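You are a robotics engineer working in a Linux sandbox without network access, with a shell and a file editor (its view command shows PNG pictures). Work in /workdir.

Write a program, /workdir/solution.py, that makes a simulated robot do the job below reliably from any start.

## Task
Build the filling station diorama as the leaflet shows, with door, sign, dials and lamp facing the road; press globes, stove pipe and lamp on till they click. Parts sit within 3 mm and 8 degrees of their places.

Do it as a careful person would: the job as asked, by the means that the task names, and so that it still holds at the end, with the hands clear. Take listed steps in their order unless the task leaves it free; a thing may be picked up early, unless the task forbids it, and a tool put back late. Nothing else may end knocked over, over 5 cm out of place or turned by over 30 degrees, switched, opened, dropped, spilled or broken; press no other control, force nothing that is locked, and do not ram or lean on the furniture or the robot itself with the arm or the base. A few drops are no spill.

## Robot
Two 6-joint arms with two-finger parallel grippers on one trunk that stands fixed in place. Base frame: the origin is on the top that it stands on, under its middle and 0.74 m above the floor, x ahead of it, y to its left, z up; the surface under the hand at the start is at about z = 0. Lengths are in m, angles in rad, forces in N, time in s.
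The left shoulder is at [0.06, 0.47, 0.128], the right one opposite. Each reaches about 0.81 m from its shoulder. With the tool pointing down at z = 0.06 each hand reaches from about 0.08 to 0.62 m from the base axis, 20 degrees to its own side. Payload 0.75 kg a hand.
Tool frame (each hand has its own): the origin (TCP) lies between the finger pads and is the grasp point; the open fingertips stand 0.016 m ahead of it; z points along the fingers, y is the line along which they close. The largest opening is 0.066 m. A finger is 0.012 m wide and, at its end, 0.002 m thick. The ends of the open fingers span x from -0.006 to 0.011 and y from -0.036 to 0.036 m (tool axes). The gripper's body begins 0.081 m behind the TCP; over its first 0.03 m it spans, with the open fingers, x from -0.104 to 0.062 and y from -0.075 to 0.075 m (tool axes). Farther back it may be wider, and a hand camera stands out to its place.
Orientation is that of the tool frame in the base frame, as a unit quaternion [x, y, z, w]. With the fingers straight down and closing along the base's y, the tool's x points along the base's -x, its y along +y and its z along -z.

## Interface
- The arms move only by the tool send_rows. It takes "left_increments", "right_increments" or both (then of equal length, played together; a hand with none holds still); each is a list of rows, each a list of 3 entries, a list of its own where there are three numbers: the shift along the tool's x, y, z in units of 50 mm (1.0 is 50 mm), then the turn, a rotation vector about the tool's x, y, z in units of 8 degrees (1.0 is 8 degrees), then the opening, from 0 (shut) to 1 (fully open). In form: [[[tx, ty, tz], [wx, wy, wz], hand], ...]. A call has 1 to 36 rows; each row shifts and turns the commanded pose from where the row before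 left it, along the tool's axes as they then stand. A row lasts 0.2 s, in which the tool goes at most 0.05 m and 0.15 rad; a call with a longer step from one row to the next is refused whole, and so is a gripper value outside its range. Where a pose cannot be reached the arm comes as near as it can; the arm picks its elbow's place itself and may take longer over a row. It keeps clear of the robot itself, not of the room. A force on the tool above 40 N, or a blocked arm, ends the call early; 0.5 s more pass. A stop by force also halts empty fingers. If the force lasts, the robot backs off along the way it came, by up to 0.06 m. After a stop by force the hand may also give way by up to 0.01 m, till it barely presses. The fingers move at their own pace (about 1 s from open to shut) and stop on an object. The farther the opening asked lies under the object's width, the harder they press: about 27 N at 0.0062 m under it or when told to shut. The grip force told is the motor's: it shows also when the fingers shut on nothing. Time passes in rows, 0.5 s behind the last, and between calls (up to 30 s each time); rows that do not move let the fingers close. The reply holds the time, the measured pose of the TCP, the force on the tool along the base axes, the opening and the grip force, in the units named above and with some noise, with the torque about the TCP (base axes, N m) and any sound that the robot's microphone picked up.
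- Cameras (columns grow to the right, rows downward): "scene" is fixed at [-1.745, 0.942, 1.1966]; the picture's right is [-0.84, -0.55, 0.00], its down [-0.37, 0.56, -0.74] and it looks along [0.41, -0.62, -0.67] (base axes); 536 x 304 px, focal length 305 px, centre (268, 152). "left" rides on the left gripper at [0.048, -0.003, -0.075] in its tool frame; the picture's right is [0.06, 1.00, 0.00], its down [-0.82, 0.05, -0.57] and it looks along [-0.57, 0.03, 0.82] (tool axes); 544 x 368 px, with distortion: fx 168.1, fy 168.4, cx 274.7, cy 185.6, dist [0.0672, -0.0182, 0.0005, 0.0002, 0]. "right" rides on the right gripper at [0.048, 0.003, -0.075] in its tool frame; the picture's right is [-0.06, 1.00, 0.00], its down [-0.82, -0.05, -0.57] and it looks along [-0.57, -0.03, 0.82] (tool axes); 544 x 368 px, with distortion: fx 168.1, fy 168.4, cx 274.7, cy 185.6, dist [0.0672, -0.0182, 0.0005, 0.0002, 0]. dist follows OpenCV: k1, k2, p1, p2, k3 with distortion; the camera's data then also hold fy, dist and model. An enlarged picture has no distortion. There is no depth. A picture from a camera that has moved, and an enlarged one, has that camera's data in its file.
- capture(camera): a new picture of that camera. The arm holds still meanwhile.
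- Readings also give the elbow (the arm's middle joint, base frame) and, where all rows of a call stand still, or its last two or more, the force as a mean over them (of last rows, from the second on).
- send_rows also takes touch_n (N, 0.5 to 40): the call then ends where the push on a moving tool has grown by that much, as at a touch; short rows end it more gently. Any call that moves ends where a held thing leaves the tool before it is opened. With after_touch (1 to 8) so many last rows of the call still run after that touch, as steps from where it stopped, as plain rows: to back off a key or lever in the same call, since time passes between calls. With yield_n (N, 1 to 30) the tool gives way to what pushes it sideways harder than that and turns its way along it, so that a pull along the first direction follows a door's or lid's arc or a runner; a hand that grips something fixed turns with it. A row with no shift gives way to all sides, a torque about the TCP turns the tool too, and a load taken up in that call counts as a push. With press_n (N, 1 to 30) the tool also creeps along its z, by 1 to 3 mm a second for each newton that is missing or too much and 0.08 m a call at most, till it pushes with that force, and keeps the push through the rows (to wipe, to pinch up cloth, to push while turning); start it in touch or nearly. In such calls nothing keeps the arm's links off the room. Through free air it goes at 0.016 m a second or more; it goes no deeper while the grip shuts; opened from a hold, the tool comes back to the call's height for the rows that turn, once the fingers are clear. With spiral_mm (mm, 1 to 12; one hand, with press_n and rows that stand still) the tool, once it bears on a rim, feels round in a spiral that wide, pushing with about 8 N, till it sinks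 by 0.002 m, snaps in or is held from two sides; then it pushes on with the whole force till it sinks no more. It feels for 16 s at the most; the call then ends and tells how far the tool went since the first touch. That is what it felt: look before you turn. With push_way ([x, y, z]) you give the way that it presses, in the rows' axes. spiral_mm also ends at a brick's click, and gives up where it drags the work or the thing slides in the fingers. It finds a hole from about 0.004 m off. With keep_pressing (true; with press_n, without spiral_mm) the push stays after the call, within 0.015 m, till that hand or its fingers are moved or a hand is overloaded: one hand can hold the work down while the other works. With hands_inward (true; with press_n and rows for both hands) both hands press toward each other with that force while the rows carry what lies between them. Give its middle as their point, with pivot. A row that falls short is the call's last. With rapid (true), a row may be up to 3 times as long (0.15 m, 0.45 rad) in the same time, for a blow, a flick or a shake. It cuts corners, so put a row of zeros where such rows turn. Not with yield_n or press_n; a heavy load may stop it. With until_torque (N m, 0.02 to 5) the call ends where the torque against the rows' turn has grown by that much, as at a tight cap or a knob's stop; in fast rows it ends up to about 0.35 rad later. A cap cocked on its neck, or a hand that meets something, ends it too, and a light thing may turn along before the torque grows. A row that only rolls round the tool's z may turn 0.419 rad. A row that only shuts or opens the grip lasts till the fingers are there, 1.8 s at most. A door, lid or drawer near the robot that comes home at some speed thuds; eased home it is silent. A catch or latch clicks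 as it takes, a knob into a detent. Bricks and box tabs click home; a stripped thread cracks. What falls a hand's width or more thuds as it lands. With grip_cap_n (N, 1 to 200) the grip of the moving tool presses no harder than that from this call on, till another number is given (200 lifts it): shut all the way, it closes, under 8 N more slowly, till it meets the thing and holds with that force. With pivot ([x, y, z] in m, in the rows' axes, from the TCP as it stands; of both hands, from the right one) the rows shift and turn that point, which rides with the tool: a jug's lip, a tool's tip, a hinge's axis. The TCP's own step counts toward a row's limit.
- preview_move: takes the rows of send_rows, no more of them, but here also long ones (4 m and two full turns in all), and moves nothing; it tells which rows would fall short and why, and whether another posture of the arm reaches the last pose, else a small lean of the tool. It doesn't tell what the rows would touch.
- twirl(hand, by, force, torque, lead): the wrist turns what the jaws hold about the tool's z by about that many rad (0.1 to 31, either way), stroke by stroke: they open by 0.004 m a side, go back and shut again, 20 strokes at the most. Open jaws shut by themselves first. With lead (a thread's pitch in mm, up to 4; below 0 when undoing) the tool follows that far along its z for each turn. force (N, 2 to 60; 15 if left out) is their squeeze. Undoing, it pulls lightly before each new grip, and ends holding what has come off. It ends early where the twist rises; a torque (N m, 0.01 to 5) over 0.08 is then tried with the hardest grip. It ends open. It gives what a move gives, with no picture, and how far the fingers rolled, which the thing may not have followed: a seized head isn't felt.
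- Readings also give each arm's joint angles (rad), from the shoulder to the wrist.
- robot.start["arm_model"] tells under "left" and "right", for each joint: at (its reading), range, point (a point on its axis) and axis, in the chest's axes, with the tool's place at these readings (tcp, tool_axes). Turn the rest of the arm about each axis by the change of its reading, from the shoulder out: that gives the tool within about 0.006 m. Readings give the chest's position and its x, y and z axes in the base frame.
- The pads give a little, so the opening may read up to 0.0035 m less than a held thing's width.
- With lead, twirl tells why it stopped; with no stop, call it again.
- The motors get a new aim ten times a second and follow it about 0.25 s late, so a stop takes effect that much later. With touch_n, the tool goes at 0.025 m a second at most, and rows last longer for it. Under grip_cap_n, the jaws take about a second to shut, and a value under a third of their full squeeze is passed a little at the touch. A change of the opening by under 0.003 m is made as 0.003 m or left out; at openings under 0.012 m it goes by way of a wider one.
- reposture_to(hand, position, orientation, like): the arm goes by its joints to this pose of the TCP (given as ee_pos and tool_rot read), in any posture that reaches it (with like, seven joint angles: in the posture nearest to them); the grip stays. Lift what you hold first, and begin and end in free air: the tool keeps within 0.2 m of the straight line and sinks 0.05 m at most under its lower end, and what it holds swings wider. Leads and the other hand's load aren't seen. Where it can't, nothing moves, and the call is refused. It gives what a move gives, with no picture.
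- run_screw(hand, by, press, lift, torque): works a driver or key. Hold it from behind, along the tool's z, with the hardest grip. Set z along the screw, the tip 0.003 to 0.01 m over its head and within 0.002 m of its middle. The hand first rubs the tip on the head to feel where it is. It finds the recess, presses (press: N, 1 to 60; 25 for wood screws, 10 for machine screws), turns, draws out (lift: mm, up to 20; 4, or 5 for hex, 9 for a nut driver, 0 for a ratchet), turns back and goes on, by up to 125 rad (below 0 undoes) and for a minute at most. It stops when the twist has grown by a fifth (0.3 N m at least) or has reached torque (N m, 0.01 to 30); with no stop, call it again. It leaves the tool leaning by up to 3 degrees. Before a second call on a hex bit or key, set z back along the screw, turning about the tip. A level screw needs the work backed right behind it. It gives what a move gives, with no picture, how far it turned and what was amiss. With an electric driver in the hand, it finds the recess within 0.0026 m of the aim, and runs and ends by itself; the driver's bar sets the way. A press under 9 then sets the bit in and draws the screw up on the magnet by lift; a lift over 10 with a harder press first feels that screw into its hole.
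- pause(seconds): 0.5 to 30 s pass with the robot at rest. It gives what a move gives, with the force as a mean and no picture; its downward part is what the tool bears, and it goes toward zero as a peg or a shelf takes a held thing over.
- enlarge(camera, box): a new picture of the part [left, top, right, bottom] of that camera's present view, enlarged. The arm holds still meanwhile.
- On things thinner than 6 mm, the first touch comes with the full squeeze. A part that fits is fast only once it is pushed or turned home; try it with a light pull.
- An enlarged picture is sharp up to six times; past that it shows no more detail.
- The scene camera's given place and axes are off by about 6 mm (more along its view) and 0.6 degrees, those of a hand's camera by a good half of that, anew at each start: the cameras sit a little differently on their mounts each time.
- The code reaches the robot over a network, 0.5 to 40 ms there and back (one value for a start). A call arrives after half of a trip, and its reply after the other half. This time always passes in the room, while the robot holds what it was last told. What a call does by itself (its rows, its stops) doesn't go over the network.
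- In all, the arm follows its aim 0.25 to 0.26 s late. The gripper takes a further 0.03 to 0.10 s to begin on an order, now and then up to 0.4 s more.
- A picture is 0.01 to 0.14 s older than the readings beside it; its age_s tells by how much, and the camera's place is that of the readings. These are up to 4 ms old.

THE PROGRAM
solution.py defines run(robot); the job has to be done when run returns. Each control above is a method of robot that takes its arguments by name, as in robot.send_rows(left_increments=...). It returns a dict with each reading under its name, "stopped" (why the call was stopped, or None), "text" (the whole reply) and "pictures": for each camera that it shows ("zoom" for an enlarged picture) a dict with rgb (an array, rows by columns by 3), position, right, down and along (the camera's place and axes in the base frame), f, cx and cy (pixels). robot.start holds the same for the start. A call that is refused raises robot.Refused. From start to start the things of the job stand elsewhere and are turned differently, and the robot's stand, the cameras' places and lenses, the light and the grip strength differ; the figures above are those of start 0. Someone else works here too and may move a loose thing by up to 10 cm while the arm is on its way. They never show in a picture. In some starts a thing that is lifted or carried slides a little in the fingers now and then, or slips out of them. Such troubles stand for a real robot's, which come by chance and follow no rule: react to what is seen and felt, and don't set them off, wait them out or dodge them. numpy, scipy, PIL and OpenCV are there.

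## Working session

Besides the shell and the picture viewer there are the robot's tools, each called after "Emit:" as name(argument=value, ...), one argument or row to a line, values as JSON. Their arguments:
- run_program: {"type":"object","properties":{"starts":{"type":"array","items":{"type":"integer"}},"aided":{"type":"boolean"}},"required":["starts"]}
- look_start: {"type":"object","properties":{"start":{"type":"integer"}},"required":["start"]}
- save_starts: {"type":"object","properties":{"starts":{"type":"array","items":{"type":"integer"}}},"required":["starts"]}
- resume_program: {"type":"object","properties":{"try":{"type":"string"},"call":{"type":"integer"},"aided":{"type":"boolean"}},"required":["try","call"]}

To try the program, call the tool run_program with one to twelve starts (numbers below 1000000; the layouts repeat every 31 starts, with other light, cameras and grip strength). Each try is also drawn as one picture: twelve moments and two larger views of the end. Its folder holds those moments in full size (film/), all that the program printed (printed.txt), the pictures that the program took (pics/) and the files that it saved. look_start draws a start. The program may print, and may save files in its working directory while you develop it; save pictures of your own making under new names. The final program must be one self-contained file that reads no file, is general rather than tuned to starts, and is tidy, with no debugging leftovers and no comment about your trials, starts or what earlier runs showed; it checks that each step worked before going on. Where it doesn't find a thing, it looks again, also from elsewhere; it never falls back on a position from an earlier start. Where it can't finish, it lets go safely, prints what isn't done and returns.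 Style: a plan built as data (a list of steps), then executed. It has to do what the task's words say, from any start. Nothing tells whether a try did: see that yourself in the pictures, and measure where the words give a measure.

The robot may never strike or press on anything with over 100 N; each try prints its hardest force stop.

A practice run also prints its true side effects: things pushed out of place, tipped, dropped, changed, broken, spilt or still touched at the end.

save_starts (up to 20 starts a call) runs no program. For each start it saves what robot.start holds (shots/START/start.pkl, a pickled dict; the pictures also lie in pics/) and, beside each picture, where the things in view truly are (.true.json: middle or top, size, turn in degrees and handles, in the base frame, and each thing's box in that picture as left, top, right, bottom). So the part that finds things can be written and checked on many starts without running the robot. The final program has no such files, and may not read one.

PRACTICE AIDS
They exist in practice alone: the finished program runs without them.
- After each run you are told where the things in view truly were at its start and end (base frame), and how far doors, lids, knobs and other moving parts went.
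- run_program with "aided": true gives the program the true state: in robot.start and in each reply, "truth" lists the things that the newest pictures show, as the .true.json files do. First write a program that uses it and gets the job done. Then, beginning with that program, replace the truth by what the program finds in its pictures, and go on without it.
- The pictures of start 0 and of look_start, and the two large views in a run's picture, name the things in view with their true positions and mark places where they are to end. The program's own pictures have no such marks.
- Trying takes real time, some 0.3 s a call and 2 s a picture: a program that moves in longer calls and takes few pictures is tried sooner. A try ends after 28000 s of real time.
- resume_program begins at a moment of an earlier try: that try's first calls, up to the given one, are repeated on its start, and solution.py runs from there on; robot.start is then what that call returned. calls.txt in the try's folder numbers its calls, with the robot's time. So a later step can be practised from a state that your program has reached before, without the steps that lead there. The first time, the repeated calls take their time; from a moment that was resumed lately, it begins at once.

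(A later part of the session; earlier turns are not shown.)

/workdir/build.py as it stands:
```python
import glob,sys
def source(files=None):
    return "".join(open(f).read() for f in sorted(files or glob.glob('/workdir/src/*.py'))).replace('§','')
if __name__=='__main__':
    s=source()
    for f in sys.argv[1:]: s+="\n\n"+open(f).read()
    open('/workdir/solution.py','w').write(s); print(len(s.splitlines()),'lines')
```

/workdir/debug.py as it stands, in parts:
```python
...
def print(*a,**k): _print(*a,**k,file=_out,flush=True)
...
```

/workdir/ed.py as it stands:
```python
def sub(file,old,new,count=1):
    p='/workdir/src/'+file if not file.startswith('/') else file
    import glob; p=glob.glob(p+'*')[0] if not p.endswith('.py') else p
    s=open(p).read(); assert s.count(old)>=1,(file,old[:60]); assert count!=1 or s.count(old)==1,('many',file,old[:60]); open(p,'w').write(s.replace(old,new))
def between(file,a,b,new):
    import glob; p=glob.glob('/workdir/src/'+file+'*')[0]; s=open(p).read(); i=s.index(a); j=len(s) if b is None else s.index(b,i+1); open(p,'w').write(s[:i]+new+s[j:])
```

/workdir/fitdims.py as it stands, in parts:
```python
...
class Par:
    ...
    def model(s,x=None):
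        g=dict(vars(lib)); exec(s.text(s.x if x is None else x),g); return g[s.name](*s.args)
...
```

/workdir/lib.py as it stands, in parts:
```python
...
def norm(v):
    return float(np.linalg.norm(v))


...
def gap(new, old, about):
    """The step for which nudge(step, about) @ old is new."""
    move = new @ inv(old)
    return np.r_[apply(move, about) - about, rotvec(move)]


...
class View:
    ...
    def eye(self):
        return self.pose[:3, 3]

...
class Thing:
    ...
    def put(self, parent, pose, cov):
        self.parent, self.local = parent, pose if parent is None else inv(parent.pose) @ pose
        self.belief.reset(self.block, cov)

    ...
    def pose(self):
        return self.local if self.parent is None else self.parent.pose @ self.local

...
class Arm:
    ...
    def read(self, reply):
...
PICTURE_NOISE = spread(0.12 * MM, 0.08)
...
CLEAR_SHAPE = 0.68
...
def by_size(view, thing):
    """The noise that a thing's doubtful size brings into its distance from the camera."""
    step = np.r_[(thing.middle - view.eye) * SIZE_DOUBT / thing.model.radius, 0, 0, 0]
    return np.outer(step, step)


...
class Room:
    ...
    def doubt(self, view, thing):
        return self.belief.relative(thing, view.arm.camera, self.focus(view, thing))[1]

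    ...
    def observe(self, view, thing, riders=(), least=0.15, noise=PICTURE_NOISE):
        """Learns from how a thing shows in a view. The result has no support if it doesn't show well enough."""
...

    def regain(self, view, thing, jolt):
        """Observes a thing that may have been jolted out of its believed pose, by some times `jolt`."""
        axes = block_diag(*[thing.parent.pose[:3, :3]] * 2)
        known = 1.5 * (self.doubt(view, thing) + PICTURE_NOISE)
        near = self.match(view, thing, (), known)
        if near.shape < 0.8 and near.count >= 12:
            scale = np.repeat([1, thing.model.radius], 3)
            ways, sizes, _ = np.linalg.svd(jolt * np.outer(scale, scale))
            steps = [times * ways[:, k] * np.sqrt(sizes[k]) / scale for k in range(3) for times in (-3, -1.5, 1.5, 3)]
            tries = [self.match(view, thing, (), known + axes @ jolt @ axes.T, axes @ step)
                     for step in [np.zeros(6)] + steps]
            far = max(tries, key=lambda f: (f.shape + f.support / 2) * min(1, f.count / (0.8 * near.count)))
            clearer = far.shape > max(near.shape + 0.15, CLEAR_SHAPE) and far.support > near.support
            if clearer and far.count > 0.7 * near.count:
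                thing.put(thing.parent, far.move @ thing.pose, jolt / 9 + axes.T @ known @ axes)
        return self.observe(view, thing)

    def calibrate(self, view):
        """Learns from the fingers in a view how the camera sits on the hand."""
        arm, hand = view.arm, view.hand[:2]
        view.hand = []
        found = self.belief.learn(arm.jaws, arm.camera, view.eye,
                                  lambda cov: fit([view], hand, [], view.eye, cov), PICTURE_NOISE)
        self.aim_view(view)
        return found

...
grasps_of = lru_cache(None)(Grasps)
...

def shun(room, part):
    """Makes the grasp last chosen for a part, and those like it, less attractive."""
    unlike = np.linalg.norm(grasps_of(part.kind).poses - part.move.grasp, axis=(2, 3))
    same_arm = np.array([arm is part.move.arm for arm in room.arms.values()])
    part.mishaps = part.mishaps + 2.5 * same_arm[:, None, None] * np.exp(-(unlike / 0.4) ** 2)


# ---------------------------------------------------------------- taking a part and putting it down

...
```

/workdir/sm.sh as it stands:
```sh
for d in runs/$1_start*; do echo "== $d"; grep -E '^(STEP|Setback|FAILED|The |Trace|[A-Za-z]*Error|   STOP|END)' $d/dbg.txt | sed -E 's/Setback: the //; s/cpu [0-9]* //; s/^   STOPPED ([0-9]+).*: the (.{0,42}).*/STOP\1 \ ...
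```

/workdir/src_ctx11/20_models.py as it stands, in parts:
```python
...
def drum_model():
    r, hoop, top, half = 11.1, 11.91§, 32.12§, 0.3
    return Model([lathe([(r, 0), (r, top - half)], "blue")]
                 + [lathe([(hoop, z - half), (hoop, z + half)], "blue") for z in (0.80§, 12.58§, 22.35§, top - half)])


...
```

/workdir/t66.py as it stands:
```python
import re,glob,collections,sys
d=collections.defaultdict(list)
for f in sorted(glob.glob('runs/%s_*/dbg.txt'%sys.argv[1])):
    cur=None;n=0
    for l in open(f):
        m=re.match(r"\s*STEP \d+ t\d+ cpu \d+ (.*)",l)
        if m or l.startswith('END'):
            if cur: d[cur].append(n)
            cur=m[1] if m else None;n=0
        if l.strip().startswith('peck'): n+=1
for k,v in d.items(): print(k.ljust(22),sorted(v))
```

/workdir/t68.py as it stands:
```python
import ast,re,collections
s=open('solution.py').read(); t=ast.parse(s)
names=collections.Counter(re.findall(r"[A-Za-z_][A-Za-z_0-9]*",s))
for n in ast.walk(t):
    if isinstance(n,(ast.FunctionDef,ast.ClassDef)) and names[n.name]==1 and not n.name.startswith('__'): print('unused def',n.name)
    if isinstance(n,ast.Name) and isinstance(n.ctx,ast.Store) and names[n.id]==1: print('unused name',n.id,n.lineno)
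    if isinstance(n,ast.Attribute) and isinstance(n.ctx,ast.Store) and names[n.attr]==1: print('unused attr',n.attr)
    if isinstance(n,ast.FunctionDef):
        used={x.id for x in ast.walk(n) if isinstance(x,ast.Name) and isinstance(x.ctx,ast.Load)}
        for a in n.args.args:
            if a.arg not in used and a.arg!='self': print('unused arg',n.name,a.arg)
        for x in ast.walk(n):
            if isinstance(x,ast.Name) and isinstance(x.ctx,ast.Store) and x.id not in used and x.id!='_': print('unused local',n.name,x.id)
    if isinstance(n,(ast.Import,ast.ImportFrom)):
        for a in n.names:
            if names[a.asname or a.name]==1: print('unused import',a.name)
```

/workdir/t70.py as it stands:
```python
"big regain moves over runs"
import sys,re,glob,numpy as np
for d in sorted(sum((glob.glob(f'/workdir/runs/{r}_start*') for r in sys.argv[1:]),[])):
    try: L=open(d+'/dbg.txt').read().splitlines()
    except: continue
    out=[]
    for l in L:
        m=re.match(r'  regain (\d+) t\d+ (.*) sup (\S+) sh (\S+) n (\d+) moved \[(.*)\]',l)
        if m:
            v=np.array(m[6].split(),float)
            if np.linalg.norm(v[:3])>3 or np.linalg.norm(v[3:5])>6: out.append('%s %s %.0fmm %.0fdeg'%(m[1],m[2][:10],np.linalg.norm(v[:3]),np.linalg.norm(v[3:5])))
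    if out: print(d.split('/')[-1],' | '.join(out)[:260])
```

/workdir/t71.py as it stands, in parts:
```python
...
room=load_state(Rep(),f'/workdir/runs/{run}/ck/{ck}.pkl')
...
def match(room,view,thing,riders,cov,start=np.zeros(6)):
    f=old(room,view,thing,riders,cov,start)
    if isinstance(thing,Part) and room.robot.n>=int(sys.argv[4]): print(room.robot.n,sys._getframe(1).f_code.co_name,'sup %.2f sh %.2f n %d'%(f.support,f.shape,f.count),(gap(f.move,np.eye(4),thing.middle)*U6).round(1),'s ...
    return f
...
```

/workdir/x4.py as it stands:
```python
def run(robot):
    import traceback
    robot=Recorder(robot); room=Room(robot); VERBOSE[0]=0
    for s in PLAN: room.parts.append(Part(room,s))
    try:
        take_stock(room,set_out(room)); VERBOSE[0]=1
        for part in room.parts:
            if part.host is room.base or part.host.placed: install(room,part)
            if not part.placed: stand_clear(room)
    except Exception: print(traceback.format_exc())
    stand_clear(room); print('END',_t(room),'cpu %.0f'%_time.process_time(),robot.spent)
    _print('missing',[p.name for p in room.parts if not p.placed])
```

```bash
cd /workdir && python - <<'E'
from ed import *
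between('55','    def regain(self','    def calibrate','''    def regain(self, view, thing, jolt):
        """Observes a thing that may have been jolted out of its believed pose, by some times `jolt`."""
        axes = block_diag(*[thing.parent.pose[:3, :3]] * 2)
        known = 1.5 * (self.doubt(view, thing) + PICTURE_NOISE + by_size(view, thing))
        wide, near = known + axes @ jolt @ axes.T, self.match(view, thing, (), known)

        def merit(found):
            step = gap(found.move, np.eye(4), thing.middle)
            clearness = (found.shape + found.support / 2) * min(1, found.count / (0.8 * near.count))
            return clearness - 0.03 * np.sqrt(step @ np.linalg.solve(wide, step))

        if near.shape < 0.8 and near.count >= 12:
            scale = np.repeat([1, thing.model.radius], 3)
            ways, sizes, _ = np.linalg.svd(jolt * np.outer(scale, scale))
            steps = [times * ways[:, k] * np.sqrt(sizes[k]) / scale for k in range(3) for times in (-3, -1.5, 1.5, 3)]
            far = max((self.match(view, thing, (), wide, axes @ step) for step in [np.zeros(6)] + steps), key=merit)
            clearer = far.shape > max(near.shape + 0.15, CLEAR_SHAPE) and far.support > near.support
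            if clearer and far.count > 0.7 * near.count:
                thing.put(thing.parent, far.move @ thing.pose, jolt / 9 + axes.T @ known @ axes)
        return self.observe(view, thing)

''')
between('65','def shun(',None,'''def shun(room, part):
    """Makes the grasp last chosen for a part, and those like it, less attractive: once it held, any way round."""
    unlike = np.linalg.norm(grasps_of(part.kind).poses - part.move.grasp, axis=(2, 3))
    if part.move.arm.held:
        unlike = unlike.min(1, keepdims=True)
    same_arm = np.array([arm is part.move.arm for arm in room.arms.values()])
    part.mishaps = part.mishaps + 2.5 * same_arm[:, None, None] * np.exp(-(unlike / 0.4) ** 2)
''')
sub('20','11.1, 11.91§, 32.12§','11.15, 12.0, 32.12§')
E
python t71.py 034_117 328 351 351; grep -E 'regain|watch' /tmp/rp/dbg.txt | tail -4
for c in "033_107 85" "034_111 229" "033_109 224" "027_51 777" "027_50 89" "033_106 648" "034_114 479" "027_58 664" "027_54 287" "026_41 267"; do set -- $c; d=runs/${1/_/_start}; ck=$(ls $d/ck | sed 's/.pkl//' | sort -n | awk -v n=$2 '$1<n{k=$1}END{print k}'); echo "== $c ck $ck"; grep "regain $2 " $d/dbg.txt; python t71.py $1 $ck $2 9999;  grep "regain $2 " /tmp/rp/dbg.txt; done
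```

```text
351 regain sup 0.34 sh 0.95 n 36 [ 0.1  0.1  0.8 -0.1  0.1  0.1] sd [0.4 0.3 1.3 0.7 1.  2.6]
351 measure sup 0.34 sh 0.95 n 36 [ 0.1  0.1  0.8 -0.1  0.1  0.1] sd [0.4 0.3 1.3 0.7 1.  2.6]
  regain 350 t575 oil drum sup 0.45 sh 0.78 n 71 moved [-0.1 -0.  -0.1 -0.  -0.1  0.1]
  watch 350 t575 True offset [ 0.2  0.7 16.2  0.4 -0.1 -0. ] sd [0.61 0.39 0.32 0.6  0.83 2.11]
  regain 351 t575 oil drum sup 0.34 sh 0.95 n 36 moved [ 0.   0.1  0.  -0.1  0.1  0.1]
  watch 351 t575 True offset [ 0.2  0.8 16.2  0.1 -0.3 -0. ] sd [0.52 0.34 0.24 0.69 0.98 2.45]
== 033_107 85 ck 64
  regain 85 t152 left side wall sup 0.60 sh 0.93 n 156 moved [ 1.6  0.1 -9.9  0.2  0.1 -0.3]
  regain 85 t152 left side wall sup 0.60 sh 0.93 n 156 moved [ 1.7  0.3 -9.9  0.2  0.1 -0.3]
== 034_111 229 ck 209
  regain 229 t346 shop front sup 0.53 sh 0.95 n 33 moved [-0.1 -1.2 -7.   0.9  0.1 -0.4]
  regain 229 t346 shop front sup 0.53 sh 0.95 n 33 moved [-0.1 -1.2 -7.   0.9  0.1 -0.4]
== 033_109 224 ck 204
  regain 224 t368 back wall sup 0.59 sh 0.90 n 75 moved [ 0.7  0.  -5.1 -0.  -0.3  0.1]
  regain 224 t368 back wall sup 0.59 sh 0.90 n 75 moved [ 0.7  0.  -5.1 -0.  -0.3  0.1]
== 027_51 777 ck 753
  regain 777 t1163 red pump's globe sup 0.67 sh 0.85 n 39 moved [ 0.1 -0.6  0.9 -5.8 -1.7  8. ]
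  regain 777 t1163 red pump's globe sup 0.65 sh 0.84 n 39 moved [-0.1  0.1  0.2  0.1 -0.5 -0.6]
== 027_50 89 ck 73
  regain 89 t151 counter sup 0.76 sh 0.97 n 37 moved [-0.1  1.6 -4.9  4.2  0.4  0.3]
  regain 89 t151 counter sup 0.76 sh 0.97 n 37 moved [-0.1  1.6 -4.9  4.2  0.4  0.3]
== 033_106 648 ck 610
  regain 648 t1070 lamp sup 0.53 sh 0.85 n 84 moved [ 0.7  3.4 -0.5 -7.1  1.9 -5.6]
  regain 648 t1070 lamp sup 0.52 sh 0.85 n 84 moved [ 0.7  3.3 -0.5 -7.   1.9 -5.6]
== 034_114 479 ck 457
  regain 479 t722 fence sup 0.48 sh 0.78 n 272 moved [ 0.4  0.2 -4.4  2.4 -0.9 -0.1]
  regain 479 t722 fence sup 0.48 sh 0.78 n 272 moved [ 0.5  0.2 -4.3  2.6 -1.1 -0.3]
== 027_58 664 ck 646
  regain 664 t1014 lamp sup 0.70 sh 0.92 n 175 moved [ 0.1  3.5 -1.5 -4.3  0.3 -0. ]
  regain 664 t1014 lamp sup 0.70 sh 0.92 n 175 moved [ 0.1  3.5 -1.5 -4.3  0.3 -0. ]
== 027_54 287 ck 267
  regain 287 t425 back wall sup 0.61 sh 0.96 n 62 moved [ 0.4 -3.8 -1.3 -0.7  0.2 -0.2]
  regain 287 t425 back wall sup 0.61 sh 0.96 n 62 moved [ 0.4 -3.8 -1.3 -0.7  0.2 -0.2]
== 026_41 267 ck 254
  regain 267 t453 stove pipe sup 0.75 sh 0.90 n 56 moved [ 4.  -0.1  0.4 -0.3  1.2 -0.7]
  regain 267 t453 stove pipe sup 0.75 sh 0.90 n 56 moved [ 4.  -0.1  0.4 -0.3  1.2 -0.7]
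```

```bash
cd /workdir && cat > t73.py <<'E'
"slides per step"
import sys,re,glob,numpy as np
n=0
for d in sorted(sum((glob.glob(f'/workdir/runs/{r}_start*') for r in sys.argv[1:]),[])):
    try: L=open(d+'/dbg.txt').read().splitlines()
    except: continue
    n+=1; out=[]; plan=''
    for i,l in enumerate(L):
        m=re.match(r'  plan \d+ t\d+ (.*) (left|right) \S+ tilt +(\d+).*(\[.*\]) (w\d+ d\d+)',l)
        if m: plan='t%s z%s %s'%(m[3],m[4].strip('[]').split()[-1].strip('.'),m[5].split()[1]); k=0
        m=re.match(r'  regain (\d+) t\d+ (.*) sup (\S+) sh (\S+) n (\d+) moved \[(.*)\]',l)
        if m:
            v=np.array(m[6].split(),float); k+=1
            if np.linalg.norm(v[:3])>2.8 and v[2]<-2.3: out.append('%s#%d %s(%s) %.1f'%(m[1],k,m[2][:10],plan,v[2]))
        if 'left the tool' in l and 'STOPPED' in l: out.append('OUT '+plan)
    if out: print(d.split('/')[-1],' | '.join(out)[:230])
print(n,'runs')
E
python t73.py 018 019 020 021 022 023 024 025 026 027 033 034; sed -n 1,131p src/40_kin.py | grep -n -i -E 'finger|HULL|HALO|HOUSING' | head -30
```

```text
018_start5 130#6 left side (t12 z66 d6) -3.4 | 237#2 shop front(t12 z66 d6) -4.8 | 338#3 sign(t12 z21 d9) -2.9
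019_start6 420#3 oil drum(t11 z24 d6) -3.2
020_start32 440#3 fence(t36 z30 d6) -2.4
020_start33 139#3 right side(t19 z66 d6) -6.1
020_start45 92#3 left side (t7 z66 d6) -6.5 | 235#2 roof(t12 z18 d9) -6.2 | 382#3 fence(t18 z30 d6) -3.3
020_start48 127#3 left side (t6 z66 d6) -2.8 | 365#4 sign(t0 z21 d9) -4.5 | 650#2 yellow pum(t16 z17 d12) -3.7
020_start49 415#3 fence(t11 z30 d6) -4.7
021_start33 224#3 left side (t6 z66 d6) -11.7
023_start11 155#3 left side (t12 z66 d6) -4.5
023_start16 92#2 counter(t9 z21 d6) -5.3 | 117#1 counter(t6 z21 d6) -6.4
023_start48 375#3 sign(t0 z21 d9) -4.6
026_start40 221#3 shop front(t0 z66 d6) -3.3
026_start63 491#2 pump islan(t3 z7 d12) -3.2
027_start50 89#2 counter(t6 z21 d6) -4.9 | 270#3 shop front(t6 z66 d6) -3.4
027_start57 117#3 left side (t7 z66 d6) -3.6
027_start60 202#3 back wall(t18 z66 d6) -3.1
027_start76 130#3 right side(t36 z66 d6) -2.7
033_start106 88#2 counter(t18 z15 d12) -4.3 | 177#3 left side (t7 z66 d6) -3.4
033_start107 85#3 left side (t7 z66 d6) -9.9
033_start109 224#3 back wall(t18 z66 d6) -5.1
034_start110 207#3 back wall(t18 z66 d6) -2.9
034_start111 229#2 shop front(t18 z66 d6) -7.0 | 241#6 shop front(t18 z66 d6) -3.7 | OUT t34 z17 d12
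034_start114 276#6 shop front(t0 z66 d6) -3.3 | 479#3 fence(t35 z30 d6) -4.4
034_start117 540#12 oil drum(t18 z24 d6) -2.5 | 563#14 oil drum(t18 z24 d6) -2.7 | 580#16 oil drum(t18 z24 d6) -2.8
91 runs
12:WIDEST, FINGER_TIP, FINGER_MIDDLE, FINGER_LEAN = 0.066, 0.016, 0.0039, 0.11
13:FINGER_BASE = ((-28, 28), (6, 34), (-76, -45))
14:HOUSING_BOXES = [((-30, 32), (-78, 78), (-108, -76)), ((25, 62), (-19, 19), (-90, -68)),
16:FINGER, HOUSING = finger_model(), Model([box(*bounds, "other") for bounds in HOUSING_BOXES])
17:HALO = Model([box(*np.add(bounds, (-25, 25)), "other")
18:              for bounds in HOUSING_BOXES + [((-25, 25), (-35, 35), (-76, 0))]])
84:    """The room that the gripper has by its arm's plinth; the robot keeps clear as if the fingers were wide open."""
95:def fingers(tool, opening):
96:    return [Body(FINGER, tool @ side @ shift(y=opening / 2)) for side in (np.eye(4), MIRROR)]
100:    return fingers(tool, opening) + [Body(HOUSING, tool)]
109:def finger_span(back):
110:    """Where a finger begins and ends along the tool's x, at a distance behind its tip."""
114:def shut_hull():
115:    """Points on the shut gripper: where each lies, the room it needs, and how it moves as the fingers open."""
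116:    rows = [(*point, 7 * MM, 0) for bounds in HOUSING_BOXES for point in shell(*bounds)]
117:    rows += [(x, side * y, z, 4 * MM, side / 2) for x, y, z in shell(*FINGER_BASE, 16) for side in (-1, 1)]
119:        inner, outer = FINGER_LEAN * back, min(2 * MM + 0.47 * back, 9 * MM + 0.3 * back)
120:        rows += [(x, side * y, FINGER_TIP - back, 0.08 * max(back - 10 * MM, 0), side / 2)
121:                 for x in np.linspace(*finger_span(back), 4) for y in (inner, outer)]
126:HULL, HULL_NEEDS, HULL_OPENS = shut_hull()
129:def hull(opening):
131:    return HULL + np.asarray(opening)[..., None, None] * HULL_OPENS
```

```bash
cd /workdir && python build.py && python t68.py; awk 'length>120' solution.py | head; python build.py debug.py x4.py
```

```text
2654 lines
unused def run
2795 lines
```

Emit:
run_program(
  starts=[117,120,121,122,123,124,125,126,127,128],
)

```text
start 117: the program ran to its end; ended at 1063 s after 634 calls; force stops 0; side effects: none; picture: runs/035_start117/film.png
truly, at the start (base frame, m): shop counter middle [0.154, 0.297, 0.021], turned 130.0 degrees; brick back wall middle [0.427, 0.311, 0.047], turned -90.0 degrees; brick side wall middle [0.355, 0.336, 0.047], turned -90.0 degrees; brick side wall middle [0.283, 0.336, 0.047], turned -90.0 degrees; shop front middle [0.295, 0.216, 0.047], turned 0.0 degrees; flat roof middle [0.407, -0.259, 0.02], turned -88.0 degrees; garage sign middle [0.427, 0.201, 0.024], turned -90.0 degrees; pump island middle [0.31, -0.254, 0.019], turned 86.0 degrees; red petrol pump middle [0.187, -0.256, 0.04], turned -53.0 degrees; yellow petrol pump middle [0.191, -0.086, 0.04], turned 44.0 degrees; oil drum middle [0.171, -0.39, 0.025], turned -31.0 degrees; picket fence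 middle [0.197, 0.196, 0.029], turned -90.0 degrees; pump globe middle [0.193, 0.129, 0.018], turned 9.0 degrees; street lamp middle [0.316, -0.377, 0.013], turned -21.0 degrees; diorama base middle [0.325, -0.009, 0.059], turned -90.0 degrees; blue project board middle [0.315, -0.009, 0.01], turned -90.0 degrees
truly, at the end (base frame, m): shop counter middle [0.369, 0.057, 0.04], turned 90.0 degrees; brick back wall middle [0.397, 0.057, 0.063], turned 90.0 degrees; brick side wall middle [0.366, 0.006, 0.063], turned -180.0 degrees; shop front middle [0.335, 0.056, 0.063], turned -90.0 degrees; flat roof middle [0.366, 0.056, 0.112], turned -90.0 degrees; garage sign middle [0.336, 0.056, 0.125], turned -90.0 degrees; pump island middle [0.279, -0.064, 0.035], turned -90.0 degrees; red petrol pump middle [0.28, -0.041, 0.067], turned -90.0 degrees; yellow petrol pump middle [0.28, -0.087, 0.067], turned -90.0 degrees; oil drum middle [0.371, -0.041, 0.041], turned -137.0 degrees; picket fence middle [0.401, -0.088, 0.045], turned -90.0 degrees; stove pipe middle [0.387, 0.016, 0.129], turned -144.0 degrees; pump globe middle [0.28, -0.041, 0.104], turned 45.0 degrees; pump globe middle [0.28, -0.087, 0.104], turned -96.0 degrees; street lamp middle [0.337, -0.127, 0.078], turned -91.0 degrees
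missing []

start 120: the program ran to its end; ended at 1097 s after 685 calls; force stops 0; side effects: none; picture: runs/035_start120/film.png
truly, at the start (base frame, m): shop counter middle [0.253, 0.293, 0.024], turned -15.0 degrees; brick back wall middle [0.477, 0.311, 0.047], turned -90.0 degrees; brick side wall middle [0.405, 0.336, 0.047], turned -90.0 degrees; brick side wall middle [0.333, 0.336, 0.047], turned -90.0 degrees; shop front middle [0.345, 0.216, 0.047], turned 0.0 degrees; flat roof middle [0.457, -0.259, 0.02], turned -88.0 degrees; garage sign middle [0.477, 0.201, 0.024], turned -90.0 degrees; pump island middle [0.36, -0.254, 0.019], turned 86.0 degrees; red petrol pump middle [0.254, -0.201, 0.04], turned -118.0 degrees; yellow petrol pump middle [0.265, -0.253, 0.04], turned -176.0 degrees; oil drum middle [0.308, -0.368, 0.025], turned -92.0 degrees; picket fence middle [0.247, 0.196, 0.029], turned -90.0 degrees; pump globe middle [0.353, 0.177, 0.018], turned -56.0 degrees; pump globe middle [0.254, -0.133, 0.018], turned 100.0 degrees; street lamp middle [0.224, -0.386, 0.014], turned -82.0 degrees; diorama base middle [0.375, -0.009, 0.059], turned -90.0 degrees
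truly, at the end (base frame, m): brick side wall middle [0.416, 0.106, 0.063], turned -180.0 degrees; brick side wall middle [0.417, 0.006, 0.063], turned 180.0 degrees; shop front middle [0.385, 0.056, 0.063], turned -90.0 degrees; flat roof middle [0.416, 0.056, 0.112], turned -90.0 degrees; garage sign middle [0.386, 0.056, 0.125], turned -90.0 degrees; pump island middle [0.329, -0.064, 0.035], turned -90.0 degrees; red petrol pump middle [0.329, -0.041, 0.067], turned -90.0 degrees; yellow petrol pump middle [0.329, -0.087, 0.067], turned -90.0 degrees; oil drum middle [0.421, -0.041, 0.041], turned 105.0 degrees; picket fence middle [0.451, -0.089, 0.045], turned -90.0 degrees; stove pipe middle [0.436, 0.016, 0.129], turned 102.0 degrees; pump globe middle [0.329, -0.041, 0.104], turned 93.0 degrees; pump globe middle [0.329, -0.087, 0.104], turned 78.0 degrees; street lamp middle [0.387, -0.127, 0.078], turned -89.0 degrees
missing []

start 121: the program ran to its end; ended at 1124 s after 675 calls; force stops 0; side effects: none; picture: runs/035_start121/film.png
truly, at the start (base frame, m): shop counter middle [0.253, 0.321, 0.024], turned -84.0 degrees; brick back wall middle [0.477, 0.311, 0.047], turned -90.0 degrees; brick side wall middle [0.405, 0.336, 0.047], turned -90.0 degrees; brick side wall middle [0.333, 0.336, 0.047], turned -90.0 degrees; shop front middle [0.345, 0.216, 0.047], turned 0.0 degrees; flat roof middle [0.457, -0.259, 0.02], turned -88.0 degrees; garage sign middle [0.477, 0.201, 0.024], turned -90.0 degrees; pump island middle [0.323, -0.2, 0.019], turned 29.0 degrees; red petrol pump middle [0.235, -0.267, 0.04], turned 11.0 degrees; yellow petrol pump middle [0.299, -0.281, 0.04], turned 16.0 degrees; oil drum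 middle [0.48, -0.367, 0.025], turned -147.0 degrees; picket fence middle [0.247, 0.196, 0.029], turned -90.0 degrees; stove pipe middle [0.317, -0.35, 0.017], turned 175.0 degrees; pump globe middle [0.233, 0.074, 0.018], turned -141.0 degrees; pump globe middle [0.34, 0.259, 0.018], turned 123.0 degrees; street lamp middle [0.203, -0.395, 0.009], turned -139.0 degrees
truly, at the end (base frame, m): shop counter middle [0.42, 0.056, 0.04], turned 90.0 degrees; brick side wall middle [0.417, 0.106, 0.063], turned 180.0 degrees; brick side wall middle [0.417, 0.006, 0.063], turned 180.0 degrees; shop front middle [0.385, 0.056, 0.063], turned -90.0 degrees; flat roof middle [0.417, 0.056, 0.112], turned -90.0 degrees; garage sign middle [0.386, 0.057, 0.125], turned -90.0 degrees; pump island middle [0.329, -0.064, 0.035], turned 90.0 degrees; red petrol pump middle [0.329, -0.041, 0.067], turned -90.0 degrees; yellow petrol pump middle [0.329, -0.087, 0.067], turned -90.0 degrees; oil drum middle [0.421, -0.041, 0.041], turned 43.0 degrees; picket fence middle [0.451, -0.089, 0.045], turned -90.0 degrees; stove pipe middle [0.437, 0.016, 0.129], turned 178.0 degrees; pump globe middle [0.329, -0.087, 0.104], turned 1.0 degrees; pump globe middle [0.329, -0.041, 0.104], turned 88.0 degrees; street lamp middle [0.387, -0.127, 0.078], turned -90.0 degrees
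missing []

start 122: the program ran to its end; ended at 1225 s after 772 calls; force stops 0; side effects: none; picture: runs/035_start122/film.png
truly, at the start (base frame, m): shop counter middle [0.438, 0.314, 0.024], turned -73.0 degrees; brick back wall middle [0.477, 0.311, 0.047], turned -90.0 degrees; brick side wall middle [0.405, 0.336, 0.047], turned -90.0 degrees; brick side wall middle [0.333, 0.336, 0.047], turned -90.0 degrees; shop front middle [0.345, 0.216, 0.047], turned 0.0 degrees; flat roof middle [0.457, -0.259, 0.02], turned -88.0 degrees; garage sign middle [0.477, 0.201, 0.024], turned -90.0 degrees; pump island middle [0.36, -0.254, 0.019], turned 86.0 degrees; red petrol pump middle [0.288, -0.275, 0.04], turned 168.0 degrees; oil drum middle [0.269, -0.396, 0.025], turned -102.0 degrees; picket fence middle [0.247, 0.196, 0.029], turned -90.0 degrees; stove pipe middle [0.469, -0.48, 0.008], turned 109.0 degrees; pump globe middle [0.251, -0.023, 0.018], turned -3.0 degrees; pump globe middle [0.239, -0.142, 0.018], turned -42.0 degrees; street lamp middle [0.485, -0.35, 0.017], turned 111.0 degrees; diorama base middle [0.375, -0.009, 0.059], turned -90.0 degrees
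truly, at the end (base frame, m): brick side wall middle [0.417, 0.005, 0.063], turned 180.0 degrees; shop front middle [0.386, 0.056, 0.063], turned -90.0 degrees; flat roof middle [0.417, 0.055, 0.112], turned -90.0 degrees; garage sign middle [0.386, 0.055, 0.125], turned -91.0 degrees; pump island middle [0.33, -0.064, 0.035], turned -90.0 degrees; red petrol pump middle [0.33, -0.04, 0.067], turned -90.0 degrees; yellow petrol pump middle [0.33, -0.086, 0.067], turned -90.0 degrees; oil drum middle [0.422, -0.041, 0.041], turned 116.0 degrees; picket fence middle [0.451, -0.09, 0.045], turned -90.0 degrees; stove pipe middle [0.436, 0.015, 0.129], turned -100.0 degrees; pump globe middle [0.33, -0.086, 0.104], turned 91.0 degrees; pump globe middle [0.33, -0.04, 0.104], turned 104.0 degrees; street lamp middle [0.387, -0.127, 0.078], turned -90.0 degrees
missing []

start 123: the program ran to its end; ended at 990 s after 623 calls; force stops 0; side effects: none; picture: runs/035_start123/film.png
truly, at the start (base frame, m): shop counter middle [0.209, 0.345, 0.021], turned 138.0 degrees; brick back wall middle [0.427, 0.261, 0.047], turned -90.0 degrees; brick side wall middle [0.355, 0.286, 0.047], turned -90.0 degrees; brick side wall middle [0.283, 0.286, 0.047], turned -90.0 degrees; shop front middle [0.295, 0.166, 0.047], turned 0.0 degrees; flat roof middle [0.407, -0.309, 0.02], turned -88.0 degrees; garage sign middle [0.427, 0.151, 0.024], turned -90.0 degrees; pump island middle [0.31, -0.304, 0.019], turned 86.0 degrees; red petrol pump middle [0.188, -0.121, 0.04], turned -115.0 degrees; yellow petrol pump middle [0.172, -0.224, 0.04], turned -15.0 degrees; oil drum middle [0.274, -0.441, 0.025], turned 67.0 degrees; picket fence middle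 [0.197, 0.146, 0.029], turned -90.0 degrees; stove pipe middle [0.24, -0.357, 0.017], turned 93.0 degrees; pump globe middle [0.18, -0.309, 0.018], turned -156.0 degrees; street lamp middle [0.466, -0.442, 0.013], turned 20.0 degrees; diorama base middle [0.325, -0.059, 0.059], turned -90.0 degrees
truly, at the end (base frame, m): brick side wall middle [0.366, 0.056, 0.063], turned -180.0 degrees; brick side wall middle [0.366, -0.043, 0.063], turned -180.0 degrees; shop front middle [0.335, 0.006, 0.063], turned -90.0 degrees; flat roof middle [0.367, 0.007, 0.112], turned -90.0 degrees; garage sign middle [0.336, 0.006, 0.125], turned -90.0 degrees; pump island middle [0.279, -0.114, 0.035], turned 90.0 degrees; red petrol pump middle [0.279, -0.091, 0.067], turned -90.0 degrees; yellow petrol pump middle [0.279, -0.137, 0.067], turned -90.0 degrees; oil drum middle [0.371, -0.091, 0.041], turned 4.0 degrees; picket fence middle [0.401, -0.138, 0.045], turned -90.0 degrees; stove pipe middle [0.387, -0.033, 0.129], turned -166.0 degrees; pump globe middle [0.279, -0.137, 0.104], turned 11.0 degrees; pump globe middle [0.279, -0.091, 0.104], turned -120.0 degrees; street lamp middle [0.337, -0.177, 0.078], turned -91.0 degrees; diorama base middle [0.325, -0.059, 0.059], turned -90.0 degrees; blue project board middle [0.315, -0.059, 0.01], turned -90.0 degrees
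missing []

start 124: the program ran to its end; ended at 1130 s after 718 calls; force stops 0; side effects: none; picture: runs/035_start124/film.png
truly, at the start (base frame, m): shop counter middle [0.271, 0.322, 0.024], turned -171.0 degrees; brick back wall middle [0.477, 0.261, 0.047], turned -90.0 degrees; brick side wall middle [0.405, 0.286, 0.047], turned -90.0 degrees; brick side wall middle [0.333, 0.286, 0.047], turned -90.0 degrees; shop front middle [0.345, 0.166, 0.047], turned 0.0 degrees; flat roof middle [0.475, -0.284, 0.02], turned 96.0 degrees; garage sign middle [0.477, 0.151, 0.024], turned -90.0 degrees; pump island middle [0.36, -0.304, 0.019], turned 86.0 degrees; yellow petrol pump middle [0.249, -0.313, 0.04], turned 29.0 degrees; oil drum middle [0.267, -0.358, 0.025], turned -119.0 degrees; picket fence middle [0.247, 0.146, 0.029], turned -90.0 degrees; stove pipe middle [0.325, -0.413, 0.017], turned 108.0 degrees; pump globe middle [0.336, 0.199, 0.018], turned 69.0 degrees; pump globe middle [0.26, -0.005, 0.018], turned -153.0 degrees; street lamp middle [0.22, -0.412, 0.013], turned -174.0 degrees; diorama base middle [0.375, -0.059, 0.059], turned -90.0 degrees
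truly, at the end (base frame, m): brick side wall middle [0.416, -0.044, 0.063], turned 0.0 degrees; shop front middle [0.385, 0.006, 0.063], turned -90.0 degrees; flat roof middle [0.417, 0.006, 0.112], turned -90.0 degrees; garage sign middle [0.385, 0.006, 0.125], turned -90.0 degrees; pump island middle [0.329, -0.114, 0.035], turned -90.0 degrees; red petrol pump middle [0.33, -0.091, 0.067], turned -90.0 degrees; yellow petrol pump middle [0.33, -0.136, 0.067], turned -90.0 degrees; oil drum middle [0.421, -0.091, 0.041], turned -175.0 degrees; picket fence middle [0.451, -0.139, 0.045], turned -90.0 degrees; stove pipe middle [0.436, -0.034, 0.129], turned 102.0 degrees; pump globe middle [0.33, -0.091, 0.104], turned 61.0 degrees; pump globe middle [0.33, -0.136, 0.104], turned 86.0 degrees; street lamp middle [0.387, -0.177, 0.078], turned -90.0 degrees; diorama base middle [0.375, -0.059, 0.059], turned -90.0 degrees; blue project board middle [0.365, -0.059, 0.01], turned -90.0 degrees
missing []

start 125: the program ran to its end; ended at 1212 s after 799 calls; force stops 0; side effects: none; picture: runs/035_start125/film.png
truly, at the start (base frame, m): shop counter middle [0.2, 0.306, 0.021], turned -158.0 degrees; brick back wall middle [0.477, 0.311, 0.047], turned -90.0 degrees; brick side wall middle [0.405, 0.336, 0.047], turned -90.0 degrees; brick side wall middle [0.333, 0.336, 0.047], turned -90.0 degrees; shop front middle [0.345, 0.216, 0.047], turned 0.0 degrees; flat roof middle [0.458, -0.288, 0.02], turned 75.0 degrees; garage sign middle [0.477, 0.201, 0.024], turned -90.0 degrees; pump island middle [0.328, -0.232, 0.019], turned -83.0 degrees; red petrol pump middle [0.181, -0.257, 0.009], turned 121.0 degrees; yellow petrol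 pump middle [0.261, -0.178, 0.04], turned 101.0 degrees; oil drum middle [0.276, -0.438, 0.011], turned -176.0 degrees; picket fence middle [0.247, 0.196, 0.029], turned -90.0 degrees; stove pipe middle [0.254, -0.338, 0.017], turned -9.0 degrees; pump globe middle [0.193, 0.257, 0.009], turned 61.0 degrees; pump globe middle [0.188, -0.2, 0.009], turned 23.0 degrees; street lamp middle [0.391, -0.403, 0.014], turned -89.0 degrees
truly, at the end (base frame, m): brick side wall middle [0.416, 0.006, 0.063], turned 180.0 degrees; shop front middle [0.386, 0.056, 0.063], turned -90.0 degrees; flat roof middle [0.416, 0.056, 0.112], turned -90.0 degrees; garage sign middle [0.385, 0.057, 0.125], turned -90.0 degrees; pump island middle [0.329, -0.064, 0.035], turned 90.0 degrees; red petrol pump middle [0.33, -0.041, 0.067], turned -89.0 degrees; yellow petrol pump middle [0.33, -0.086, 0.067], turned -91.0 degrees; oil drum middle [0.422, -0.041, 0.041], turned -22.0 degrees; picket fence middle [0.451, -0.089, 0.045], turned -90.0 degrees; stove pipe middle [0.436, 0.016, 0.129], turned 179.0 degrees; pump globe middle [0.33, -0.041, 0.104], turned -95.0 degrees; pump globe middle [0.33, -0.086, 0.104], turned 80.0 degrees; street lamp middle [0.387, -0.127, 0.078], turned -93.0 degrees
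missing []

start 126: the program ran to its end; ended at 1338 s after 787 calls; force stops 0; side effects: none; picture: runs/035_start126/film.png
truly, at the start (base frame, m): shop counter middle [0.177, 0.4, 0.01], turned 7.0 degrees; brick back wall middle [0.427, 0.311, 0.047], turned -90.0 degrees; brick side wall middle [0.355, 0.336, 0.047], turned -90.0 degrees; brick side wall middle [0.283, 0.336, 0.047], turned -90.0 degrees; shop front middle [0.295, 0.216, 0.047], turned 0.0 degrees; flat roof middle [0.407, -0.259, 0.02], turned -88.0 degrees; garage sign middle [0.427, 0.201, 0.024], turned -90.0 degrees; pump island middle [0.286, -0.255, 0.019], turned 64.0 degrees; red petrol pump middle [0.2, -0.073, 0.04], turned -21.0 degrees; oil drum middle [0.22, -0.336, 0.025], turned -54.0 degrees; picket fence middle [0.197, 0.196, 0.029], turned -90.0 degrees; stove pipe middle [0.289, -0.374, 0.017], turned 165.0 degrees; pump globe middle [0.289, 0.162, 0.018], turned -11.0 degrees; street lamp middle [0.343, -0.398, 0.013], turned -85.0 degrees; diorama base middle [0.325, -0.009, 0.059], turned -90.0 degrees; blue project board middle [0.315, -0.009, 0.01], turned -90.0 degrees
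truly, at the end (base frame, m): brick side wall middle [0.366, 0.006, 0.063], turned 180.0 degrees; shop front middle [0.335, 0.056, 0.063], turned -90.0 degrees; flat roof middle [0.366, 0.057, 0.112], turned -90.0 degrees; garage sign middle [0.334, 0.057, 0.125], turned -90.0 degrees; pump island middle [0.279, -0.064, 0.035], turned 90.0 degrees; red petrol pump middle [0.28, -0.041, 0.067], turned -90.0 degrees; yellow petrol pump middle [0.279, -0.087, 0.067], turned -90.0 degrees; oil drum middle [0.371, -0.041, 0.041], turned 144.0 degrees; picket fence middle [0.401, -0.089, 0.045], turned -90.0 degrees; stove pipe middle [0.386, 0.017, 0.129], turned -165.0 degrees; pump globe middle [0.28, -0.041, 0.104], turned 121.0 degrees; pump globe middle [0.279, -0.087, 0.104], turned 10.0 degrees; street lamp middle [0.337, -0.127, 0.078], turned -90.0 degrees
missing []

start 127: the program ran to its end; ended at 1122 s after 669 calls; force stops 0; side effects: none; picture: runs/035_start127/film.png
truly, at the start (base frame, m): shop counter middle [0.225, 0.351, 0.024], turned -94.0 degrees; brick back wall middle [0.427, 0.311, 0.047], turned -90.0 degrees; brick side wall middle [0.355, 0.336, 0.047], turned -90.0 degrees; brick side wall middle [0.283, 0.336, 0.047], turned -90.0 degrees; shop front middle [0.295, 0.216, 0.047], turned 0.0 degrees; flat roof middle [0.407, -0.259, 0.02], turned -88.0 degrees; garage sign middle [0.427, 0.201, 0.024], turned -90.0 degrees; pump island middle [0.31, -0.254, 0.019], turned 86.0 degrees; stove pipe middle [0.453, -0.42, 0.008], turned -65.0 degrees; pump globe middle [0.27, 0.167, 0.018], turned 106.0 degrees; street lamp middle [0.326, -0.403, 0.013], turned -85.0 degrees; diorama base middle [0.325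, -0.009, 0.059], turned -90.0 degrees; blue project board middle [0.315, -0.009, 0.01], turned -90.0 degrees; diorama leaflet middle [0.586, 0.001, 0.133], turned -90.0 degrees
truly, at the end (base frame, m): shop counter middle [0.369, 0.056, 0.04], turned -90.0 degrees; brick side wall middle [0.367, 0.106, 0.063], turned 0.0 degrees; brick side wall middle [0.366, 0.006, 0.063], turned 180.0 degrees; shop front middle [0.335, 0.056, 0.063], turned -90.0 degrees; flat roof middle [0.367, 0.056, 0.112], turned -90.0 degrees; garage sign middle [0.336, 0.057, 0.125], turned -90.0 degrees; pump island middle [0.279, -0.064, 0.035], turned -90.0 degrees; red petrol pump middle [0.279, -0.041, 0.067], turned -91.0 degrees; yellow petrol pump middle [0.28, -0.088, 0.067], turned -90.0 degrees; oil drum middle [0.371, -0.041, 0.041], turned 173.0 degrees; picket fence middle [0.401, -0.089, 0.045], turned -90.0 degrees; stove pipe middle [0.387, 0.016, 0.129], turned -126.0 degrees; pump globe middle [0.279, -0.041, 0.104], turned 59.0 degrees; pump globe middle [0.28, -0.088, 0.104], turned 75.0 degrees; street lamp middle [0.337, -0.127, 0.078], turned -89.0 degrees
missing []

start 128: the program ran to its end; ended at 1202 s after 804 calls; force stops 0; side effects: none; picture: runs/035_start128/film.png
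truly, at the start (base frame, m): shop counter middle [0.229, 0.295, 0.024], turned 176.0 degrees; brick back wall middle [0.477, 0.311, 0.047], turned -90.0 degrees; brick side wall middle [0.405, 0.336, 0.047], turned -90.0 degrees; brick side wall middle [0.333, 0.336, 0.047], turned -90.0 degrees; shop front middle [0.345, 0.216, 0.047], turned 0.0 degrees; flat roof middle [0.457, -0.259, 0.02], turned -88.0 degrees; garage sign middle [0.477, 0.201, 0.024], turned -90.0 degrees; pump island middle [0.344, -0.243, 0.019], turned 106.0 degrees; red petrol pump middle [0.178, -0.077, 0.009], turned -86.0 degrees; yellow petrol pump middle [0.261, -0.265, 0.04], turned 75.0 degrees; oil drum middle [0.329, -0.437, 0.012], turned -174.0 degrees; picket fence middle [0.247, 0.196, 0.029], turned -90.0 degrees; stove pipe middle [0.44, -0.406, 0.013], turned 165.0 degrees; pump globe middle [0.233, -0.151, 0.018], turned 100.0 degrees; pump globe middle [0.242, -0.106, 0.018], turned -50.0 degrees; street lamp middle [0.264, -0.404, 0.014], turned -1.0 degrees
truly, at the end (base frame, m): brick side wall middle [0.416, 0.006, 0.063], turned 180.0 degrees; shop front middle [0.385, 0.056, 0.063], turned -90.0 degrees; flat roof middle [0.416, 0.056, 0.112], turned -90.0 degrees; garage sign middle [0.386, 0.056, 0.125], turned -90.0 degrees; pump island middle [0.329, -0.064, 0.035], turned -90.0 degrees; red petrol pump middle [0.329, -0.041, 0.067], turned -90.0 degrees; yellow petrol pump middle [0.329, -0.087, 0.067], turned -90.0 degrees; oil drum middle [0.421, -0.041, 0.041], turned 116.0 degrees; picket fence middle [0.451, -0.089, 0.045], turned -90.0 degrees; stove pipe middle [0.436, 0.016, 0.129], turned -159.0 degrees; pump globe middle [0.329, -0.041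, 0.104], turned -164.0 degrees; pump globe middle [0.329, -0.087, 0.104], turned -121.0 degrees; street lamp middle [0.386, -0.127, 0.078], turned -91.0 degrees
missing []
```

```bash
cd /workdir && bash sm.sh 035 | grep -v END | grep -v '^$' | cut -c1-300; python t70.py 035; python t66.py 035;  for d in runs/035_start*; do echo -n "$(grep -c -E 'SOUND.*(snap|click)' $d/dbg.txt) "; done
```

```text
== runs/035_start117
 225 roof|roof is not where it was thought to be.
== runs/035_start120
== runs/035_start121
 512 lamp|right arm cannot reach there.
== runs/035_start122
== runs/035_start123
== runs/035_start124
 588 lamp|lamp has turned in the fingers.
== runs/035_start125
== runs/035_start126
 282 roof|fingers do not get round the roof.
 570 lamp|right arm cannot reach there.|fingers do not get round the lamp.|fingers do not get round the lamp.|fingers do not get round the lamp.
== runs/035_start127
== runs/035_start128
035_start121 540 lamp 6mm 12deg
035_start124 314 stove pipe 4mm 12deg
035_start126 264 shop front 5mm 1deg | 654 lamp 2mm 8deg
035_start127 542 lamp 2mm 9deg
035_start128 285 shop front 5mm 1deg
counter                [1, 1, 1, 1, 1, 1, 2, 2, 2, 3]
left side wall         [1, 1, 1, 1, 1, 1, 1, 1, 1, 2]
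right side wall        [1, 1, 1, 1, 1, 2, 2, 3, 3, 4]
back wall              [1, 1, 1, 1, 1, 1, 1, 1, 2, 4]
shop front             [1, 1, 1, 1, 1, 1, 1, 2, 5, 7]
roof                   [1, 1, 1, 1, 1, 1, 1, 1, 2, 3]
stove pipe             [1, 1, 1, 1, 1, 1, 1, 1, 2, 3]
sign                   [1, 1, 1, 1, 1, 1, 1, 2, 2, 3]
oil drum               [1, 1, 1, 1, 1, 1, 1, 1, 2, 6]
fence                  [1, 1, 1, 1, 1, 1, 2, 2, 2, 2]
pump island            [1, 1, 1, 1, 1, 1, 1, 1, 1, 1]
red pump               [1, 1, 1, 1, 1, 1, 1, 2, 3, 4]
yellow pump            [1, 1, 1, 1, 1, 2, 2, 2, 2, 4]
lamp                   [1, 1, 1, 1, 1, 1, 1, 2, 3, 5]
red pump's globe       [1, 1, 1, 1, 1, 1, 1, 1, 2, 2]
yellow pump's globe    [1, 1, 1, 1, 1, 1, 1, 1, 2, 4]
4 4 4 4 4 4 4 4 4 4 
```

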